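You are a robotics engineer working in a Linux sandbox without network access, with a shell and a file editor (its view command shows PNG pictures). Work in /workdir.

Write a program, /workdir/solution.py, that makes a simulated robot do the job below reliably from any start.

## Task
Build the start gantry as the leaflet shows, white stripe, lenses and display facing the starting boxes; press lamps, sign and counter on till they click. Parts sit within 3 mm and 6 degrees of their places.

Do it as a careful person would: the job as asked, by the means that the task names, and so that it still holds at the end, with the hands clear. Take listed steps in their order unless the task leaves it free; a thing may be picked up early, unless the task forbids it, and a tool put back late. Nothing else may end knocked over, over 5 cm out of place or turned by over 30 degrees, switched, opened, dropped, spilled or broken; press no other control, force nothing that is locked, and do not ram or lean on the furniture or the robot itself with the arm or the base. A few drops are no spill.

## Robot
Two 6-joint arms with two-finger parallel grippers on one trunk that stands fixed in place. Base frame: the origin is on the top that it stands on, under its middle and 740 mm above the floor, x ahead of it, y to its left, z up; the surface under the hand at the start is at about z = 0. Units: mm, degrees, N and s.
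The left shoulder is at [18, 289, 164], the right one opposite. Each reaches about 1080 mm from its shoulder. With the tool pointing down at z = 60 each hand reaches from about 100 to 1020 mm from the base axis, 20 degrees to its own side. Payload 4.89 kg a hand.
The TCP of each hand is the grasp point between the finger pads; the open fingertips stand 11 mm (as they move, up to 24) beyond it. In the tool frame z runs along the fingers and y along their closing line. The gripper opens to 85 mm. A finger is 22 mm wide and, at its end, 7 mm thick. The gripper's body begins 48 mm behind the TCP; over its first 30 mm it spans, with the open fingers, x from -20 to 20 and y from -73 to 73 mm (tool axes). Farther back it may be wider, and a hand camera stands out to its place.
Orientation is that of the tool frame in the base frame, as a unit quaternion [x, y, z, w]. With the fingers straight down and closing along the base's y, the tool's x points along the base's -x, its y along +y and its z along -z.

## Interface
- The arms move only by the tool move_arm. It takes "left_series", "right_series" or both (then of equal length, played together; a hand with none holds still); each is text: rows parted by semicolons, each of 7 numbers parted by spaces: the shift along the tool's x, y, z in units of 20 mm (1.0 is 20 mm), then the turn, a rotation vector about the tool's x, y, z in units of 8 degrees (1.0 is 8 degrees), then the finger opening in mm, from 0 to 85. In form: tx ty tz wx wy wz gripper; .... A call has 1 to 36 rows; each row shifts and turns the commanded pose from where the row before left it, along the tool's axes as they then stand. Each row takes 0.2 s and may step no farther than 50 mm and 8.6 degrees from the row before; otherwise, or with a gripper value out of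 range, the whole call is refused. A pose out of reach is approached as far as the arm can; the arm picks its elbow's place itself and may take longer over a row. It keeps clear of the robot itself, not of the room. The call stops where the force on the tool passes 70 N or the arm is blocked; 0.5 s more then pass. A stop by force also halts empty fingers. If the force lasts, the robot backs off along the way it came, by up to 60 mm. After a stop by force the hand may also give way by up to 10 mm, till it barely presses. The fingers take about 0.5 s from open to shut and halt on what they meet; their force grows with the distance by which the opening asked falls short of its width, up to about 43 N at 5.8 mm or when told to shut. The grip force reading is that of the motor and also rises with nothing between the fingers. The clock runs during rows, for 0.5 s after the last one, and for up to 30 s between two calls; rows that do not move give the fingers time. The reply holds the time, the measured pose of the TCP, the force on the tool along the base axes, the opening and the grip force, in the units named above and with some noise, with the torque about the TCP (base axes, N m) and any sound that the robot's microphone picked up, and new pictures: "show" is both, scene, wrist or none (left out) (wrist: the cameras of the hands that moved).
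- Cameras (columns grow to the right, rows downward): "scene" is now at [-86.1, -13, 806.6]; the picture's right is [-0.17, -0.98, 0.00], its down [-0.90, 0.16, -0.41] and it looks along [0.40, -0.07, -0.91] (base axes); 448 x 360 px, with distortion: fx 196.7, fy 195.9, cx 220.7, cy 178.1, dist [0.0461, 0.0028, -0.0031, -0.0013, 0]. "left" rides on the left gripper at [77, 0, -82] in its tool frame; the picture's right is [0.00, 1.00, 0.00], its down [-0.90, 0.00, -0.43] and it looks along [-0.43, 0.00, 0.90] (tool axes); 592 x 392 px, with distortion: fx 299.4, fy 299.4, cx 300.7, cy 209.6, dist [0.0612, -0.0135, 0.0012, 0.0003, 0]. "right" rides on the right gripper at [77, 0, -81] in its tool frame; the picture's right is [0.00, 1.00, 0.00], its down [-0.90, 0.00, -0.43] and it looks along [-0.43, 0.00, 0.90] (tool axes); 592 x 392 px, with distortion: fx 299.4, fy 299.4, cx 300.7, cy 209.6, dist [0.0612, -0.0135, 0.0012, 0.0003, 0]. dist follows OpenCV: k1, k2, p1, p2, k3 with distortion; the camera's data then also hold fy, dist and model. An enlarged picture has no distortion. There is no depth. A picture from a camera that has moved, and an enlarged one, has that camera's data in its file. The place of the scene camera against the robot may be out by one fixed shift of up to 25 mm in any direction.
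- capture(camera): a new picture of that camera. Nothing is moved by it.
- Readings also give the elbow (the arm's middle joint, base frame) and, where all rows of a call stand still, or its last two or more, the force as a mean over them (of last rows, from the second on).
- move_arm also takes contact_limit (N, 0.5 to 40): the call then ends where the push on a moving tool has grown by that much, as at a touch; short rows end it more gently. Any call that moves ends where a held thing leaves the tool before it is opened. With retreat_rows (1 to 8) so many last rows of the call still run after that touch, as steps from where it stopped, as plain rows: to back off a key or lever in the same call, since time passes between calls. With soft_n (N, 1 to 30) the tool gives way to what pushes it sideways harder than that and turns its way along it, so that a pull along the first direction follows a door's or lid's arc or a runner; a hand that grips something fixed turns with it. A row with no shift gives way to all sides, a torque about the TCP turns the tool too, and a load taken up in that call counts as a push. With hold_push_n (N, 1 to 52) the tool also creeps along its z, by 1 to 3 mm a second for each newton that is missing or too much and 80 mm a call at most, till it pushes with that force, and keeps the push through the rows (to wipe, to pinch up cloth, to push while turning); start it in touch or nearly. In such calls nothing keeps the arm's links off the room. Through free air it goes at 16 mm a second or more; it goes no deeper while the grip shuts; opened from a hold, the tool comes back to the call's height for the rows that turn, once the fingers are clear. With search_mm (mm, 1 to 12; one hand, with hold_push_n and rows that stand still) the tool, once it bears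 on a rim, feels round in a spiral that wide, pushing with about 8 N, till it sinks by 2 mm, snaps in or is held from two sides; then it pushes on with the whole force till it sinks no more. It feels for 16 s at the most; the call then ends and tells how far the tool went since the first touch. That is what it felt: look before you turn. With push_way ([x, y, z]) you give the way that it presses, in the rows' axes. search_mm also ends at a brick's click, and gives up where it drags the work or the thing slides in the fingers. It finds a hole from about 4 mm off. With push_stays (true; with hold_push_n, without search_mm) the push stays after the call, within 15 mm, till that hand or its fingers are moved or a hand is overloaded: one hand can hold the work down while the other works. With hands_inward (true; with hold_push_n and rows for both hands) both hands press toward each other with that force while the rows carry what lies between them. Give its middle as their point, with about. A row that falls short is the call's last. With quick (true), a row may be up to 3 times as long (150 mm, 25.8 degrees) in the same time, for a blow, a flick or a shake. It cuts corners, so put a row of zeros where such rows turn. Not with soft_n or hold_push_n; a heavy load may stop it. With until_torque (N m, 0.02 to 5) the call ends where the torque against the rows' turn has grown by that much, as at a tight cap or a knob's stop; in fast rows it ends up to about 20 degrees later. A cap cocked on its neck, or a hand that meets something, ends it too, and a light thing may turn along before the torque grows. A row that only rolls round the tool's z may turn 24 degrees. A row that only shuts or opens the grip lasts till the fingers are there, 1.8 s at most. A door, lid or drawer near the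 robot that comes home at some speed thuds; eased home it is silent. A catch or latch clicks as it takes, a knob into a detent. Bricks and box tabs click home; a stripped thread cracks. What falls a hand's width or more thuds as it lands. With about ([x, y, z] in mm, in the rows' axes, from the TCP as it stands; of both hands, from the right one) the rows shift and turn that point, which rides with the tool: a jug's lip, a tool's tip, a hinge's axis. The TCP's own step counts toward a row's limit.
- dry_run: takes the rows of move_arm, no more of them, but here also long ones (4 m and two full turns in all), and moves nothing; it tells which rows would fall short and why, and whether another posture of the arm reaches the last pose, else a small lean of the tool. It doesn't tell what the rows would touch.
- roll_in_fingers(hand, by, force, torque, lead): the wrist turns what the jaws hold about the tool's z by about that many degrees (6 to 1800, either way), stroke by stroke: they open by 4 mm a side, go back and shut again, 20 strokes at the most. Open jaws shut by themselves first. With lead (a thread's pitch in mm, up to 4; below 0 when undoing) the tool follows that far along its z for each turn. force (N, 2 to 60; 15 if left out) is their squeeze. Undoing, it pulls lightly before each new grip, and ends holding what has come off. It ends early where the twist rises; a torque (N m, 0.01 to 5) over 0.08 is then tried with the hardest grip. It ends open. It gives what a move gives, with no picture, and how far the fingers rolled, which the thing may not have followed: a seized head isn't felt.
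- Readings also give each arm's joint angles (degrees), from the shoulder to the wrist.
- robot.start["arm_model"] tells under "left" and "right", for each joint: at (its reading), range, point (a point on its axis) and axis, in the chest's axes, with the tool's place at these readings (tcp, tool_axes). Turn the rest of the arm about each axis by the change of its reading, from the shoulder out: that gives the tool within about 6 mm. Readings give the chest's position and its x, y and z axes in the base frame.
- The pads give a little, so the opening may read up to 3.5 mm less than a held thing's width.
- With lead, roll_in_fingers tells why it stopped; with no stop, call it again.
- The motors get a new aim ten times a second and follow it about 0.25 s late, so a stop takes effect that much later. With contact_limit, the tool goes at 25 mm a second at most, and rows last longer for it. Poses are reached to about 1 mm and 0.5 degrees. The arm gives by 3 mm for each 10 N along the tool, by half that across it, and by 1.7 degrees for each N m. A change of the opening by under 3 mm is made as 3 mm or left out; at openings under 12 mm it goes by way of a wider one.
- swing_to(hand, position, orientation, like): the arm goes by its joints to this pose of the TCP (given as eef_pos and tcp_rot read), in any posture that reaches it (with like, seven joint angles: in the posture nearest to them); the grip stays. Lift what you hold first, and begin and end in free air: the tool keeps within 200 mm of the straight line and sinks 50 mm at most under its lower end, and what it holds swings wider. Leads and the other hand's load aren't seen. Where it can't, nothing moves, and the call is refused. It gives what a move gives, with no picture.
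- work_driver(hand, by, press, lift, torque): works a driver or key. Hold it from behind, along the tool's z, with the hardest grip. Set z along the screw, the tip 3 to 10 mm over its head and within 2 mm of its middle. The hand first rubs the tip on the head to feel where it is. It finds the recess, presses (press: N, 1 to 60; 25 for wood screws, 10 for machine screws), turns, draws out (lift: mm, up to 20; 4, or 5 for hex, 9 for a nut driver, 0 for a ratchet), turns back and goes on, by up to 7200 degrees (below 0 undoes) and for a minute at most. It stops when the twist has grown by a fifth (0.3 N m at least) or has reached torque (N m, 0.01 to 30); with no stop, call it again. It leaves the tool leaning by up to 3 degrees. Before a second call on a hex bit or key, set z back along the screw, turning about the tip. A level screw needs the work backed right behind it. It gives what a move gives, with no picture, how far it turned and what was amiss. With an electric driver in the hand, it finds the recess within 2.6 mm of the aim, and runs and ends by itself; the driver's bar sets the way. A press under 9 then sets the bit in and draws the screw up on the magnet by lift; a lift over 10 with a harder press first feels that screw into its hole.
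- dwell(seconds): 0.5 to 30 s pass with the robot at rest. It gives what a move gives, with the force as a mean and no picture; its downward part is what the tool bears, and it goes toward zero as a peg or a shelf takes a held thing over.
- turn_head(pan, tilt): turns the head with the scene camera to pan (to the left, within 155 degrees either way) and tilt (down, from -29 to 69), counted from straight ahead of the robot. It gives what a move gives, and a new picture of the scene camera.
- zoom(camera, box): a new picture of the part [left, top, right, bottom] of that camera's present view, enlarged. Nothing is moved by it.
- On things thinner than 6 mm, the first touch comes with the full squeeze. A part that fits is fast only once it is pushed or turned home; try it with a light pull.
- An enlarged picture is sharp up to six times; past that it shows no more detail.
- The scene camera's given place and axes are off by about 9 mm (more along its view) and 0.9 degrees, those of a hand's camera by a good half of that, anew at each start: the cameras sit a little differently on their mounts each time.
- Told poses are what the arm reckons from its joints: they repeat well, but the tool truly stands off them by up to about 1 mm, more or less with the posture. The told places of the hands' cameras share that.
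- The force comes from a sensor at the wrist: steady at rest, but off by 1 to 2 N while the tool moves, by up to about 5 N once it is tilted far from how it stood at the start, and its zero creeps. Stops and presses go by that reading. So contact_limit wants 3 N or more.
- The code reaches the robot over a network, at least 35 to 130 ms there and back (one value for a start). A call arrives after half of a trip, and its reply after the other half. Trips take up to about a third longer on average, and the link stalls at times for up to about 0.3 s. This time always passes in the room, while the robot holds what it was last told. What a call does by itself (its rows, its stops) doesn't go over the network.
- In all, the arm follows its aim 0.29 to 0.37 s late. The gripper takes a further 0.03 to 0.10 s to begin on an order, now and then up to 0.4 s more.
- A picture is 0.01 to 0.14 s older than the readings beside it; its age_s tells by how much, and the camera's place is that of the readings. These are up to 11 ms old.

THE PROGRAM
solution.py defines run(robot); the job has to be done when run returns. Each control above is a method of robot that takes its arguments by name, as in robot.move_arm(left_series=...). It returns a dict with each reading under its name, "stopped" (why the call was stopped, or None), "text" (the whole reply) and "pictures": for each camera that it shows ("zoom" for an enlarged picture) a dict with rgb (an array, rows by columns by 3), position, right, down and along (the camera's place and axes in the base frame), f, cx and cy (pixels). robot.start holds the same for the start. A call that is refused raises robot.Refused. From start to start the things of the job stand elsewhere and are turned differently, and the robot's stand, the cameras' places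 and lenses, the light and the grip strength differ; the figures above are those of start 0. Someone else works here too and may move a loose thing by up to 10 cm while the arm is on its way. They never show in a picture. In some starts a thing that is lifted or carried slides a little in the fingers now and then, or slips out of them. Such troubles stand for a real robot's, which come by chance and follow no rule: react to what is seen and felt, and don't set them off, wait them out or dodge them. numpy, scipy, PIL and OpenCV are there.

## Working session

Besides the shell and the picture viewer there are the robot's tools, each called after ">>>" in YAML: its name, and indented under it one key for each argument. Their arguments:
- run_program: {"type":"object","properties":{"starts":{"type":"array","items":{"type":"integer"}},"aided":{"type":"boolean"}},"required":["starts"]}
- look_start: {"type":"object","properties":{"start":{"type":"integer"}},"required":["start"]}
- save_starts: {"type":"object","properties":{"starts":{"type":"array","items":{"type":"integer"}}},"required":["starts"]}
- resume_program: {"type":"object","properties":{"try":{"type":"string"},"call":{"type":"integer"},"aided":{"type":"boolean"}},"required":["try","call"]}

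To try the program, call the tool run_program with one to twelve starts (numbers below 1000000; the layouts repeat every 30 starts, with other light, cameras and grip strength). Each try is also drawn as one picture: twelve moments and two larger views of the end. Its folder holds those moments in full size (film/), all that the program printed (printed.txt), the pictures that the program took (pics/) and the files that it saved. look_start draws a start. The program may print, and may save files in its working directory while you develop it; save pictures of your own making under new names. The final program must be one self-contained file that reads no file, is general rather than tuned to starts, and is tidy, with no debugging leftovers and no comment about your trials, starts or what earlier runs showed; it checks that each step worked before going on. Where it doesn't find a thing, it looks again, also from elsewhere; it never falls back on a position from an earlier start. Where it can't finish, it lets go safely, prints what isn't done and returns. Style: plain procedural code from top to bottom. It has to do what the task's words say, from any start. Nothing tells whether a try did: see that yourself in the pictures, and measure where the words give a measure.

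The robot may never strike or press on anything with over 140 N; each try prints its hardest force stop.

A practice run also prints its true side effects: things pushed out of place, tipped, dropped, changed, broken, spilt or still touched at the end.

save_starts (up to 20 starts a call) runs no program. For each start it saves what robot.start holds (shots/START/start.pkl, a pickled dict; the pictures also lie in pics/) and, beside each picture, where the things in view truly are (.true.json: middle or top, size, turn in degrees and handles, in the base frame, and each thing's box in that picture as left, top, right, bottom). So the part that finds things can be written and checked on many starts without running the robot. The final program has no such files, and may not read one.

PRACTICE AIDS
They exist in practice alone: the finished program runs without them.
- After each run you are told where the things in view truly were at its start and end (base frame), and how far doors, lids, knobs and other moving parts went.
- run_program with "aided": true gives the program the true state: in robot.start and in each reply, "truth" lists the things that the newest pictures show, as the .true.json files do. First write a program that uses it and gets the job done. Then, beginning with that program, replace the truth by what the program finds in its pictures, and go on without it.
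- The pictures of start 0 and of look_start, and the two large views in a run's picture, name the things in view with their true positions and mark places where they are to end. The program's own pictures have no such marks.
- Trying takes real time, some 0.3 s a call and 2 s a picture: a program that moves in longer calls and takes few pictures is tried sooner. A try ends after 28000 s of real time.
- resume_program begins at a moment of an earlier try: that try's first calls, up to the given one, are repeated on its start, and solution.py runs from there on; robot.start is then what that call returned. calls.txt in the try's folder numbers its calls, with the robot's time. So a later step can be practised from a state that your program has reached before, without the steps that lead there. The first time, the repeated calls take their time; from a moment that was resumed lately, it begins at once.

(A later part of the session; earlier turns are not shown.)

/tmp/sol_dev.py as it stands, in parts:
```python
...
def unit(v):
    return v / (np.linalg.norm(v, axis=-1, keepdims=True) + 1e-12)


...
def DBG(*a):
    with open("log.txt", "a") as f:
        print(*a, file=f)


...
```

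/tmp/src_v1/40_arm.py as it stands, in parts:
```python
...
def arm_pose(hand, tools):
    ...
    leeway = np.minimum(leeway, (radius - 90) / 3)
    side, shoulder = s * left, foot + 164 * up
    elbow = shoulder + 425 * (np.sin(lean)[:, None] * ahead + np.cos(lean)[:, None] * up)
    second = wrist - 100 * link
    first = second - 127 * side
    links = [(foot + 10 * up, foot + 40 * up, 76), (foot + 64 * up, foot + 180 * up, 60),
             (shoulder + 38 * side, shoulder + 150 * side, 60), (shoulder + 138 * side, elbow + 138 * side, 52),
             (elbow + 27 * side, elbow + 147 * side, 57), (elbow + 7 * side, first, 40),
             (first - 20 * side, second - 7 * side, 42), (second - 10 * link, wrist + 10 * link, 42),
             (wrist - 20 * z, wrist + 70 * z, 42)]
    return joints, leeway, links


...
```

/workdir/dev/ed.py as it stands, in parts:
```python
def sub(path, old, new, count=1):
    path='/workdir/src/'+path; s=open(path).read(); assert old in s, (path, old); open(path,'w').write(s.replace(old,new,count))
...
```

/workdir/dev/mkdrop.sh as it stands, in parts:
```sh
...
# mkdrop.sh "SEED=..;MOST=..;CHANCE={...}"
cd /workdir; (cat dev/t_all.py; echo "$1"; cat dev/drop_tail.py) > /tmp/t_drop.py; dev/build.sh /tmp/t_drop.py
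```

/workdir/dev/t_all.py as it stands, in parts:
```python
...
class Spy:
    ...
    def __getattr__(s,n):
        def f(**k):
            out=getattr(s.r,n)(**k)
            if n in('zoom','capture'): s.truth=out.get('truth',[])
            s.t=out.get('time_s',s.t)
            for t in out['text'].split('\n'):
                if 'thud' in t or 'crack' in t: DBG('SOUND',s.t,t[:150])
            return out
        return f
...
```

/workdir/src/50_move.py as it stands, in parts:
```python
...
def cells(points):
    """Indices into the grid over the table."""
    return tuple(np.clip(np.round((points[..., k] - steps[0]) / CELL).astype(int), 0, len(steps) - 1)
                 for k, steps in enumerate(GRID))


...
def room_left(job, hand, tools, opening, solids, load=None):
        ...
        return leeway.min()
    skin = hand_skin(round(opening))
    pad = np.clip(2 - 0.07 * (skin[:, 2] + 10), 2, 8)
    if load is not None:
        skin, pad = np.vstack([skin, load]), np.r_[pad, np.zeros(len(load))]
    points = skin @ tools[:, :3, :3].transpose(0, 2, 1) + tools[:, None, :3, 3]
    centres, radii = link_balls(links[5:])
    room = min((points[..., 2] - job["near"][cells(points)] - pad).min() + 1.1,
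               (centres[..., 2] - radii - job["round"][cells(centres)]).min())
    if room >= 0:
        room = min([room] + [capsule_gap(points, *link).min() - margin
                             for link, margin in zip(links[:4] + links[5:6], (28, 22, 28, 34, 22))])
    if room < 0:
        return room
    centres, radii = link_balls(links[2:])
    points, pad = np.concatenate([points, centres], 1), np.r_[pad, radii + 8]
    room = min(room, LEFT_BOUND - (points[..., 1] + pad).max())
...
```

```bash
cd /workdir && cat dev/ed.py && python3 - <<'E'
exec(open('dev/ed.py').read())
sub('src/40_arm.py','''             (first - 20 * side, second - 7 * side, 42), (second - 10 * link, wrist + 10 * link, 42),
             (wrist - 20 * z, wrist + 70 * z, 42)]''','''             (first, first + 30 * unit(first - elbow - 7 * side), 42), (first, second - 7 * side, 42),
             (second - 16 * link, wrist + 10 * link, 42), (wrist - 32 * z, wrist + 70 * z, 44)]''')
sub('src/50_move.py','''(centres[..., 2] - radii - job["round"][cells(centres)]).min())''','''(centres[..., 2] - radii - job["round"][cells(centres)]).min() - 5)''')
sub('dev/t_all.py',"if 'thud' in t or 'crack' in t: DBG('SOUND',s.t,t[:150])","if 'thud' in t or 'crack' in t: DBG('SOUND',s.t,t[:150])\n                if 'leant' in t or 'blocked' in t: DBG('STOP ARM',s.t,t[:150])")
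E
cat src/70_plan.py
```

```text
def sub(path, old, new, count=1):
    path='/workdir/src/'+path; s=open(path).read(); assert old in s, (path, old); open(path,'w').write(s.replace(old,new,count))
def between(path, a, b, new):
    path='/workdir/src/'+path; s=open(path).read(); i=s.index(a); j=s.index(b,i) if b else len(s); open(path,'w').write(s[:i]+new+s[j:])


# ---------------------------------------------------------------- choosing grips and places

APPROACH = frame([0, 0, -45])


def grips_of(kind):
    """Every way in which the hand can hold a part, with the tool's frame in the part's."""
    if "holds" in kind:
        return kind["holds"]
    kind["holds"] = []
    for number, (axis, width, middle) in enumerate(kind["grips"]):
        closing = np.eye(3)["xyz".index(axis)]
        start = np.array([0, 1.0, 0]) if axis == "z" else np.array([0, 0, -1.0])
        tip, skin = fingertip(width), hand_skin(width + 2)
        wanted = np.where(skin[:, 2] < tip - 39, 4, 0.5)
        pad = np.array([[x, width / 2 - 1, tip - z] for x in np.arange(-10.5, 11) for z in np.arange(0.5, 30)])
        slides = (0, -2, 2, -4, 4) if number >= kind["last_grips"] and kind["radius"] < 40 else (0,)
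        holds = []
        for angle, depth, slide in itertools.product(range(0, 360, 15), (11, 8, 5, 3, 1, -1, -3), slides):
            along = turn(axis, angle) @ start
            across = np.cross(closing, along)
            tool = frame(middle + (depth - tip) * along + slide * across, np.column_stack([across, closing, along]))
            area = np.any([gaps(carry(tool, pad), s) < 0 for s in kind["bulk"]], 0).sum()
            for tool in (tool, tool @ frame(axes=turn("z", 180))):
                if area > 35 and all((gaps(carry(tool, skin), s) > wanted).all() for s in kind["bulk"]):
                    holds.append({"frame": tool, "width": width, "last": number < kind["last_grips"] and along[2] < -0.85,
                                  "next": {}, "cost": 5 * number + abs(slide) + 11 - depth + 1500 / min(area, 400)})
        kind["holds"] += holds
    return kind["holds"]


def tilt_of(tool):
    return np.degrees(np.arccos(np.clip(-tool[2, 2], -1, 1)))


def rest_of(kind, T):
    """Which of its rests a part at T is nearest to."""
    ups = np.array([twin[2, :3] for twin in twins(kind, T)])
    return int(np.argmax([(ups @ rest[2]).max() for rest in kind["rests"]]))


def hold_cost(grip, T, floor=MAT):
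    """How poor a grip on a part at T is by its tilt and by its fingertips' nearness to the floor; inf if it is no use."""
    tool = T @ grip["frame"]
    lowest = tool[2, 3] + fingertip(grip["width"]) * tool[2, 2] - 11 * abs(tool[2, 0]) - grip["width"] / 2 * abs(tool[2, 1])
    if abs(tool[2, 1]) > 0.25 or tool[2, 2] > -0.34 or lowest < floor + 1:
        return np.inf
    return tilt_of(tool) ** 2 / 40 + 6 * max(0, floor + 3 - lowest)


def next_cost(kind, rest, grip):
    """How poor a grip is for the next step from a rest: into the seat, or to a better rest. Gives that rest too."""
    if kind["ranks"][rest] == 0:
        return (0 if grip["last"] else np.inf), 0
    if rest not in grip["next"]:
        grip["next"][rest] = min((hold_cost(grip, resting(kind, kind["rests"][k], 0, 0)), k)
                                 for k, rank in enumerate(kind["ranks"]) if rank < kind["ranks"][rest])
    return grip["next"][rest]


def lift_off(job, hand, grip, T, solids, room=0):
    """Where a hand can lift a part that lies at T: straight up, or else back the way it came. None if neither."""
    tool = T @ grip["frame"]
    for end in (shifted(tool, [0, 0, 40]), shifted(tool, [0, 0, 12]) @ APPROACH):
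        if room_left(job, hand, line(tool, end, 25), grip["width"], solids) >= room:
            return end
    return None


def grip_room(job, hand, grip, T, solids, gap, lift=40):
    """Room to spare for a hand that comes to a part at T with the fingers wider by gap, shuts, and lifts."""
    tool = T @ grip["frame"]
    room = room_left(job, hand, [shifted(tool, [0, 0, z]) for z in range(0, lift + 1, 20)], grip["width"], solids)
    if room < 0:
        return room
    return min(room, room_left(job, hand, [tool, tool @ frame([0, 0, -20]), tool @ APPROACH], grip["width"] + gap, solids))


def with_other_parked(job, hand):
    return {**job, "aim": {hand: job["aim"][hand], OTHER[hand]: rest_frames(OTHER[hand])[0]}}


def strain(hand, tools):
    """How awkward these tool frames are for an arm."""
    joints, leeway, _ = arm_pose(hand, np.array(tools))
    return np.abs(joints[:, 5]) / 30 + 2 * np.maximum(0, 6 - leeway) + 1e3 * (leeway < 0)


def ranked_grips(kind, T, later_cost):
    """The (cost, grip, frame of the part) of all grips on a part at T that later_cost does not rule out."""
    floor = min(MAT, carry(T, kind["corners"])[:, 2].min())
    tries = [(hold_cost(grip, twin, floor), grip, twin) for twin in twins(kind, T) for grip in grips_of(kind)]
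    tries = [(cost + grip["cost"] + later_cost(grip), grip, twin) for cost, grip, twin in tries if cost < np.inf]
    return sorted((way for way in tries if way[0] < np.inf), key=lambda way: way[0])


def ways_to_take(job, hand, part, solids, later_cost):
    """Yield the (grip, frame of the part) for which there is room, the best first."""
    tries = ranked_grips(part["kind"], part["pose"], later_cost)
    if not tries:
        return
    tools = np.array([twin @ grip["frame"] for _, grip, twin in tries])
    costs = strain(hand, tools) + [way[0] for way in tries]
    for failed in part["failed"]:
        costs += 30 * (np.linalg.norm((tools - failed)[:, :3] * [60, 60, 60, 1], axis=(1, 2)) < 30)
    for k in np.argsort(costs)[:(costs < 1e3).sum()]:
        if grip_room(job, hand, *tries[k][1:], solids, 16, 0) >= 0 and lift_off(job, hand, *tries[k][1:], solids) is not None:
            yield tries[k][1:]


def has_route(job, plan, solids):
    """Whether the hand can get to the part, and with it to where it is to go."""
    hand, grip, kind = plan["hand"], plan["grip"], plan["part"]["kind"]
    load = carry(inverse(grip["frame"]), kind["skin"])
    lifted, hover = lift_off(job, hand, grip, plan["from"], solids), shifted(plan["to"] @ grip["frame"], [0, 0, 40])
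    return (route(job, hand, lifted, hover, grip["width"], solids, load) is not None
            and route(job, hand, rest_frames(hand)[1], plan["from"] @ grip["frame"] @ APPROACH, grip["width"] + 16, solids) is not None)


def plan_to_seat(job, hand, part, seat):
    """A way to bring a part straight into its place, or None."""
    kind, solids, job = part["kind"], obstacles(job, part), with_other_parked(job, hand)
    seats = twins(kind, seat)
    for grip, twin in ways_to_take(job, hand, part, solids, lambda grip: next_cost(kind, 0, grip)[0]):
        rooms = np.array([grip_room(job, hand, grip, T, solids, 10) for T in seats])
        turning = [np.linalg.norm(rotation_vector(T[:3, :3] @ twin[:3, :3].T)) / 30 for T in seats]
        for k in np.argsort(strain(hand, np.array(seats) @ grip["frame"]) + turning - np.minimum(rooms, 4)):
            plan = {"hand": hand, "part": part, "grip": grip, "from": twin, "to": seats[k], "seat": True}
            if rooms[k] >= 0 and has_route(job, plan, solids):
                return plan
    return None


def free_spots(job, part, away):
    """Places on the mat or on the wood before it, the best first; and a map of the distance from all else."""
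    x, y = np.meshgrid(*GRID, indexing="ij")
    front, back, right, left = job["mat"]
    taken = np.zeros(x.shape, np.uint8)
    for model, T in in_sight(job, part):
        fill(taken, np.column_stack(cells(carry(T, model["corners"]))[::-1]), 1)
    taken[(job["near"] > MAT) | (np.hypot(x - 60, np.abs(y) - 420) < 230)] = 1
    clear = cv2.distanceTransform(1 - taken, cv2.DIST_L2, 5) * CELL
    spots = []
    for floor, nearest, farthest in ((MAT, front, back), (0, 90, front)):
        inner = np.min([x - nearest, farthest - x, y - right, left - y], 0)
        for i, j in itertools.product(range(0, x.shape[0], 5), range(0, x.shape[1], 5)):
            if inner[i, j] > 32 and clear[i, j] > 40 and (away is None or np.hypot(x[i, j] - away[0], y[i, j] - away[1]) > 130):
                way = np.linalg.norm(middle_of(part)[:2] - [x[i, j], y[i, j]])
                spots.append((way / 12 - min(clear[i, j], 85) + 25 * (floor == 0), x[i, j], y[i, j], floor))
    return [spot[1:] for spot in sorted(spots)], clear


def ways_to_set_down(job, hand, part, grip, rest, spots, clear, solids):
    """Yield frames of a part that is held by grip and set down on a free spot, turned by rest."""
    kind = part["kind"]
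    for x, y, floor in spots:
        ends = np.array([resting(kind, turn("z", yaw) @ rest, x, y, floor) for yaw in range(0, 360, 30)])
        joints, leeway, _ = arm_pose(hand, ends @ grip["frame"])
        for k in np.argsort(np.abs(joints[:, 5]) + np.abs(joints[:, 4] - 90)):
            if (leeway[k] > 8 and clear[cells(carry(ends[k], kind["skin"]))].min() > 22
                    and grip_room(job, hand, grip, ends[k], solids, 12) >= 0):
                yield ends[k]


def easy_to_take(job, kind, T, next_grips, solids):
    """Whether the right hand has plenty of room for one of next_grips on a part at T."""
    job = with_other_parked(job, "right")
    return any(strain("right", [T @ grip["frame"]])[0] < 6 and grip_room(job, "right", grip, T, solids, 16) >= 0
               and grip_room(job, "right", grip, shifted(T, [0, 0, 8]), solids, 28) > 2 for grip in next_grips)


def plan_to_table(job, hand, part, away=None):
    """A way to set a part down on a free spot where it is easy to take again, or None.

    It comes to lie in a better rest; or, with away, as it lies now but far from that point.
    """
    kind, solids, job = part["kind"], obstacles(job, part), with_other_parked(job, hand)
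    now = rest_of(kind, part["pose"])
    spots, clear = free_spots(job, part, away)
    later = solids + [s for other, seat in STEPS for s in placed(other["bulk"], job["plate"] @ frame(seat))]

    def outcome(grip):
        return next_cost(kind, now, grip) if away is None else (hold_cost(grip, resting(kind, kind["rests"][now], 0, 0)), now)

    @functools.cache
    def next_grips(rest):
        ways = ranked_grips(kind, resting(kind, kind["rests"][rest], 0, 0), lambda grip: next_cost(kind, rest, grip)[0])
        return [grip for _, grip, twin in ways if np.allclose(twin[:3, :3], kind["rests"][rest])][:2]

    for grip, twin in itertools.islice(ways_to_take(job, hand, part, solids, lambda grip: outcome(grip)[0]), 10):
        rest = outcome(grip)[1]
        for T in itertools.islice(ways_to_set_down(job, hand, part, grip, kind["rests"][rest], spots[:60], clear, solids), 120):
            plan = {"hand": hand, "part": part, "grip": grip, "from": twin, "to": T, "seat": False}
            if easy_to_take(job, kind, T, next_grips(rest), later) and has_route(job, plan, solids):
                return plan
    return None


def plan_move(job, part, seat):
    """The next move that brings a part nearer to its seat: into it, to a better rest, or to a roomier spot."""
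    upright = rest_of(part["kind"], part["pose"]) == 0
    for hand in SIDE:
        plan = plan_to_seat(job, hand, part, seat) if upright else plan_to_table(job, hand, part)
        plan = plan or plan_to_table(job, hand, part, middle_of(part))
        if plan:
            return plan
    return None


def plan_to_clear(job, part, seat):
    """A move that takes a loose part out of another's way, or None."""
    others = sorted((p for p in loose(job) if p is not part), key=lambda p: np.linalg.norm(middle_of(p) - middle_of(part)))
    for count, other in enumerate(others[:3], 1):
        if plan_move({**job, "parts": [p for p in job["parts"] if all(p is not q for q in others[:count])]}, part, seat):
            return next(filter(None, (plan_to_table(job, hand, other, middle_of(part)) for hand in SIDE)), None)
    return None


def ways_to_pinch(job, part):
    """Yield rough grips on a small part that no proper grip gets at: tool frame, opening, and where to lift it."""
    solids, job = obstacles(job, part), with_other_parked(job, "right")
    floor = carry(part["pose"], part["kind"]["corners"])[:, 2].min()
    tools = [downward([*middle_of(part)[:2], floor + 2], yaw, tilt) @ frame([-11 * (tilt > 0), 0, -fingertip(45)])
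             for tilt in (0, 15, 30, 45, 55) for yaw in range(0, 360, 10)]
    for tool in sorted(tools, key=lambda tool: -abs(tool[:3, 1] @ part["pose"][:3, 0])):
        grip = {"frame": inverse(part["pose"]) @ tool, "width": min(69, round(2 * part["kind"]["radius"]))}
        lifted = lift_off(job, "right", grip, part["pose"], solids)
        if lifted is not None and grip_room(job, "right", grip, part["pose"], solids, 16, 0) >= 0:
            yield tool, grip["width"] + 16, lifted


def ways_to_shove(job, part):
    """Yield ways to slide a part toward a free spot with the fingers shut: their tool frame at first, and the shift.

    The fingertips push it from behind; where they have no room there, they press on its top.
    """
    everything, solids, job = obstacles(job), obstacles(job, part), with_other_parked(job, "right")
    spots, clear = free_spots(job, part, None)
    skin, middle = carry(part["pose"], part["kind"]["skin"]), middle_of(part)
    top = skin[skin[:, 2] > skin[:, 2].max() - 2] - [0, 0, 2]
    for from_behind, spot in itertools.product((True, False), spots[:40]):
        way = np.r_[spot[:2] - middle[:2], 0]
        shift = unit(way) * np.clip(np.linalg.norm(way), 50, 100)
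        room = [clear[cells(skin + share * shift)].min() for share in np.linspace(0, 1, 8)]
        if min(room) < min(12, room[0] - 3):
            continue
        if from_behind:
            ahead, height = (skin - middle) @ unit(way), max(MAT, skin[:, 2].min()) + 3
            steep = skin[ahead < ahead.min() + 6, 2].max() > height + 6
            points = [[*(middle + (ahead.min() - 18) * unit(way))[:2], height]] if steep else []
        else:
            points = [top.mean(0) + share * (top[np.argmin(top @ way)] - top.mean(0)) for share in (0.5, 0, -0.5)]
        for point, tilt, yaw in itertools.product(points, (0, 15, 30, 45), range(0, 360, 30)):
            tool = downward(point, yaw, tilt) @ frame([-11 * (tilt > 0), 0, -fingertip(0)])
            if (room_left(job, "right", line(tool @ APPROACH, tool, 15), 0, everything if from_behind else solids) >= 1
                    and room_left(job, "right", line(tool, shifted(tool, shift), 20), 0, solids) >= 1):
                yield tool, shift
                breakTraceback (most recent call last):
  File "<stdin>", line 2, in <module>
  File "<string>", line 2, in sub
FileNotFoundError: [Errno 2] No such file or directory: '/workdir/src/src/40_arm.py'
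```

```bash
cd /workdir && python3 - <<'E'
exec(open('dev/ed.py').read())
sub('40_arm.py','''             (first - 20 * side, second - 7 * side, 42), (second - 10 * link, wrist + 10 * link, 42),
             (wrist - 20 * z, wrist + 70 * z, 42)]''','''             (first, first + 30 * unit(first - elbow - 7 * side), 42), (first - 20 * side, second - 7 * side, 42),
             (second - 16 * link, wrist + 10 * link, 42), (wrist - 32 * z, wrist + 70 * z, 44)]''')
sub('50_move.py','''(centres[..., 2] - radii - job["round"][cells(centres)]).min())''','''(centres[..., 2] - radii - job["round"][cells(centres)]).min() - 5)''')
sub('../dev/t_all.py',"if 'thud' in t or 'crack' in t: DBG('SOUND',s.t,t[:150])","if 'thud' in t or 'crack' in t: DBG('SOUND',s.t,t[:150])\n                if 'leant' in t or 'blocked' in t: DBG('STOP ARM',s.t,t[:150])")
E
sh dev/build.sh dev/t_all.py; cat src/60_see.py src/11_dbg.py
```

```text
# ---------------------------------------------------------------- taking pictures, calibration

def camera_frame(shot):
    return frame(shot["position"], Rotation.from_matrix(np.array([shot["right"], shot["down"], shot["along"]]).T).as_matrix())


def look(job, hand, points=None, margin=0.0):
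    """Picture of a hand's camera: the whole view, or enlarged round these points. None if they are out of view."""
    tool = tool_frame(job["reading"], hand)
    if points is None:
        shot = job["robot"].capture(camera=hand)["pictures"][hand]
        matrix = np.array([[shot["f"], 0, shot["cx"] - 0.5], [0, shot.get("fy", shot["f"]), shot["cy"] - 0.5], [0, 0, 1]])
        even = np.array([[shot["f"], 0, shot["cx"] - 0.5], [0, shot["f"], shot["cy"] - 0.5], [0, 0, 1]])
        maps = cv2.initUndistortRectifyMap(matrix, np.array(shot.get("dist", np.zeros(5))), None, even,
                                           shot["rgb"].shape[1::-1], cv2.CV_32FC1)
        rgb = cv2.remap(shot["rgb"], *maps, cv2.INTER_LINEAR, borderMode=cv2.BORDER_REPLICATE)
    else:
        whole = job["robot"].start["pictures"][hand]
        size = np.array(whole["rgb"].shape[1::-1])
        wide = {"pose": tool @ job["mount"][hand] @ job["error"][hand], "f": whole["f"],
                "centre": np.array([whole["cx"], whole["cy"]])}
        pixels, depth = project(wide, np.array(points, float))
        pixels = np.clip(pixels, 0, size)
        if depth.min() < 10 or np.ptp(pixels, axis=0).min() < 2:
            return None
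        share = np.clip(((np.ptp(pixels, axis=0) + 2 * margin * whole["f"] / depth.mean()) / size).max(), 1 / 6, 0.98)
        corner = np.clip((pixels.min(0) + pixels.max(0) - share * size) / 2, 0, size * (1 - share))
        box = [int(v) for v in (*corner, *(corner + share * size))]
        shot = job["robot"].zoom(camera=hand, box=box)["pictures"]["zoom"]
        rgb = shot["rgb"]
    told = camera_frame(shot)
    view = {"rgb": rgb, "f": shot["f"], "centre": np.array([shot["cx"], shot["cy"]]) - 0.5, "told": told,
            "pose": told @ job["error"][hand], "tool": told @ inverse(job["mount"][hand]), "camera": hand,
            "read": tool, "gains": job["gains"][hand]}
    view["hand"] = [(fingers(round(job["reading"][hand + "_grip_width"])), view["tool"])]
    view["blind"] = behind_arms(job, view)
    add_gradients(view)
    return view


def behind_arms(job, view):
    """Mask of the pixels in which an arm stands in the way."""
    mask = np.zeros(view["rgb"].shape[:2], np.uint8)
    for hand in SIDE:
        tool = job["aim"][hand]
        links = arm_pose(hand, tool[None])[2][2:7]
        if hand != view["camera"]:
            a, b, radius = hand_capsule(tool)
            links += [(a[None], b[None], radius)]
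        centres, radii = link_balls(links)
        for centre, radius in zip(centres[0], radii):
            toward = unit(centre - view["pose"][:3, 3])
            across = unit(np.cross(toward, [0.1, 0.2, 1]))
            pixels, depth = project(view, centre + disc(2.1 * radius) @ [across, np.cross(toward, across)])
            if depth.min() > 20:
                fill(mask, pixels, 1)
    return mask > 0


def on_plane(view, image, T, xs, ys):
    """An image of a view laid onto the xy plane of T; rows go with xs, columns with ys."""
    to_camera = inverse(view["pose"]) @ T
    lens = np.array([[view["f"], 0, view["centre"][0]], [0, view["f"], view["centre"][1]], [0, 0, 1]])
    grid = np.array([[0, xs[1] - xs[0], xs[0]], [ys[1] - ys[0], 0, ys[0]], [0, 0, 1]])
    return cv2.warpPerspective(image, lens @ to_camera[:3, [0, 1, 3]] @ grid, (len(ys), len(xs)),
                               flags=cv2.INTER_LINEAR | cv2.WARP_INVERSE_MAP)


def fit(views, model, T, spread, reaches, others=(), pivot=None):
    """Refine the frame of a model by its edges in views.

    spread is how far the frame may be off, in mm and degrees along the axes of pivot (by default the base's,
    about the model's middle). Gives the frame, the share of edges found, and the last matches.
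    """
    if pivot is None:
        pivot = frame(carry(T, (model["low"] + model["high"]) / 2))
    rest, spread, x, matches = inverse(pivot) @ T, np.array(spread, float), np.zeros(6), []

    def misses(x):
        moved = pivot @ nudge(x) @ rest
        return np.concatenate([edge_misses(m, moved) for m in matches])

    for reach in reaches:
        moved = pivot @ nudge(x) @ rest
        matches = [m for m in (match_edges(v, model, moved, reach, others) for v in views) if m]
        if not matches:
            return T, 0.0, []
        weight = np.concatenate([m["weight"] * min(1, m["scale"] / 4) for m in matches])
        miss = misses(x)
        slope = np.array([misses(x + 0.01 * e) - miss for e in np.eye(6)]).T / 0.01
        step = np.zeros(6)
        for _ in range(6):
            w = weight ** 2 / (1 + ((miss + slope @ step) / (0.35 * reach)) ** 2) ** 2
            step = -np.linalg.solve((slope.T * w) @ slope + np.diag(spread ** -2), (slope.T * w) @ miss + x / spread ** 2)
        x = x + step
    moved = pivot @ nudge(x) @ rest
    for m in matches:
        m["hit"] = (m["weight"] > 0) & (np.abs(edge_misses(m, moved)) < max(0.5, 0.7 * reaches[-1], 1.2 / m["scale"]))
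    return moved, float(np.concatenate([m["hit"] for m in matches]).mean()), matches


@functools.cache
def plate_print():
    """The middle of the plate from above, 1.5 mm to a pixel, with its mean taken off."""
    image = np.full((4 * 127, 4 * 61), 60, np.uint8)
    for outline, shade in [(oblong(172, 21.4, 0, 27.8), 25)] + [(p["corners"][:, :2], 220) for p in PLATE["patches"]]:
        cv2.fillConvexPoly(image, np.round((outline / 1.5 + [63, 30]) * 4 + 1.5).astype(np.int32)[:, ::-1], shade)
    image = cv2.GaussianBlur(cv2.resize(image, (61, 127), interpolation=cv2.INTER_AREA).astype(np.float32), (0, 0), 1.0)
    return (image - image.mean()) / np.linalg.norm(image - image.mean())


def spot_plate(view, near=None):
    """How well the print of the start plate matches in a view, and the plate's rough frame."""
    grey = cv2.GaussianBlur(cv2.cvtColor(view["rgb"], cv2.COLOR_RGB2GRAY).astype(np.float32), (0, 0), 0.7)
    eye, pattern, best = view["pose"][:3, 3], plate_print(), (-1, None)
    if near is None:
        steps, tries = np.arange(-450, 450, 1.5), [frame([*eye[:2], PLATE_TOP], turn("z", a)) for a in range(0, 360, 3)]
    else:
        steps, tries = np.arange(-150, 150, 1.5), [near @ frame([0, 0, z], turn("z", a))
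                                                   for a in (-2, 0, 2) for z in (-12, -6, 0, 6, 12)]
    for T in tries:
        flat = on_plane(view, grey, T, steps, steps)
        mean, square = (cv2.blur(a, (61, 127))[63:-63, 30:-30] for a in (flat, flat * flat))
        likeness = cv2.matchTemplate(flat, pattern, cv2.TM_CCORR) / np.sqrt(pattern.size * (square - mean ** 2 + 100))
        i, j = np.unravel_index(likeness.argmax(), likeness.shape)
        if likeness[i, j] > best[0]:
            best = (likeness[i, j], T @ frame([steps[i + 63], steps[j + 30], 0]))
    return best


def find_plate(job):
    """Look for the start plate from high up, from several places if need be. Gives its frame, or None."""
    park(job, "left")
    for x, y, yaw in ((330, -230, 0), (380, 50, 20), (400, -480, -10), (300, -230, 60)):
        if not travel(job, "right", facing([x, y, 0], 480, yaw, 0)):
            continue
        likeness, rough = spot_plate(look(job, "right"))
        view = look(job, "right", carry(rough, PLATE["corners"]), 15) if likeness > 0.3 else None
        if view:
            T, found, _ = fit([view], PLATE, spot_plate(view, rough)[1], [9, 9, 9, 1, 1, 3], (3, 2, 1.2, 1))
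            if found > 0.5:
                return frame([*T[:2, 3], PLATE_TOP], turn("z", np.degrees(np.arctan2(T[1, 0], T[0, 0]))))
    return None


def calibrate(job, hand):
    """Find how a hand's camera sits on its mount, and its colour cast, from several views of the plate."""
    s, matches, first = SIDE[hand], [], not job["calibrated"]
    wanted = [(470, 20, 5), (290, 110, 10), (300, 60, 35), (280, 0, -15), (290, -70, 10), (330, -30, -25), (380, 130, -20)]
    for distance, yaw, slope in wanted:
        if len(matches) == (6 if first else 3):
            break
        if not any(travel(job, hand, facing(job["plate"][:3, 3], distance + more, s * yaw, slope)) for more in (0, 50, 100)):
            continue
        view = look(job, hand, carry(job["plate"], np.c_[oblong(270, 100), np.zeros(4)]), 10)
        _, found, match = fit([view], PLATE, spot_plate(view, job["plate"])[1], [9, 9, 9, 1, 1, 3], (3, 2, 1.2, 0.8),
                              [(part["kind"], part["pose"]) for part in standing(job)])
        if found > 0.5:
            matches += match
    if len(matches) < (4 if first else 2):
        raise RuntimeError(f"the {hand} camera could not be calibrated")

    def misses(x):
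        plate = frame(job["plate"][:3, 3] + x[6:9], turn("z", x[9]) @ job["plate"][:3, :3])
        out = [edge_misses(m, plate, {**m["view"], "pose": m["view"]["told"] @ nudge(x[:6])})
               * m["hit"] * np.sqrt(30 / m["hit"].sum()) for m in matches]
        return np.concatenate(out + [x / ([8] * 3 + [1] * 3 + ([30, 30, 0.3, 10] if first else [0.01] * 4))])

    x = least_squares(misses, np.zeros(10)).x
    job["error"][hand] = nudge(x[:6])
    job["plate"] = frame(job["plate"][:3, 3] + x[6:9], turn("z", x[9]) @ job["plate"][:3, :3])
    mounts = [inverse(job["mount"][hand]) @ inverse(m["view"]["read"]) @ m["view"]["told"] for m in matches]
    job["mount"][hand] = job["mount"][hand] @ nudge(np.median([[*T[:3, 3], *rotation_vector(T[:3, :3])] for T in mounts], 0))
    squares = carry(job["plate"], [p["corners"].mean(0) for p in PLATE["patches"][:36]])
    whites = [sample(m["view"]["rgb"], project({**m["view"], "pose": m["view"]["told"] @ nudge(x[:6])}, squares)[0][None])[0]
              for m in matches]
    white = np.median(np.vstack(whites), 0)
    job["gains"][hand] = white.mean() / white
    job["calibrated"].append(hand)


def use_hand(job, hand):
    """Make way for a hand, and calibrate its camera before its first use."""
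    park(job, OTHER[hand])
    if hand not in job["calibrated"]:
        calibrate(job, hand)


def DBG(*a):
    with open("log.txt", "a") as f:
        print(*a, file=f)


def pic(job):
    return f"#{len(job.get('meta', []))}"
```

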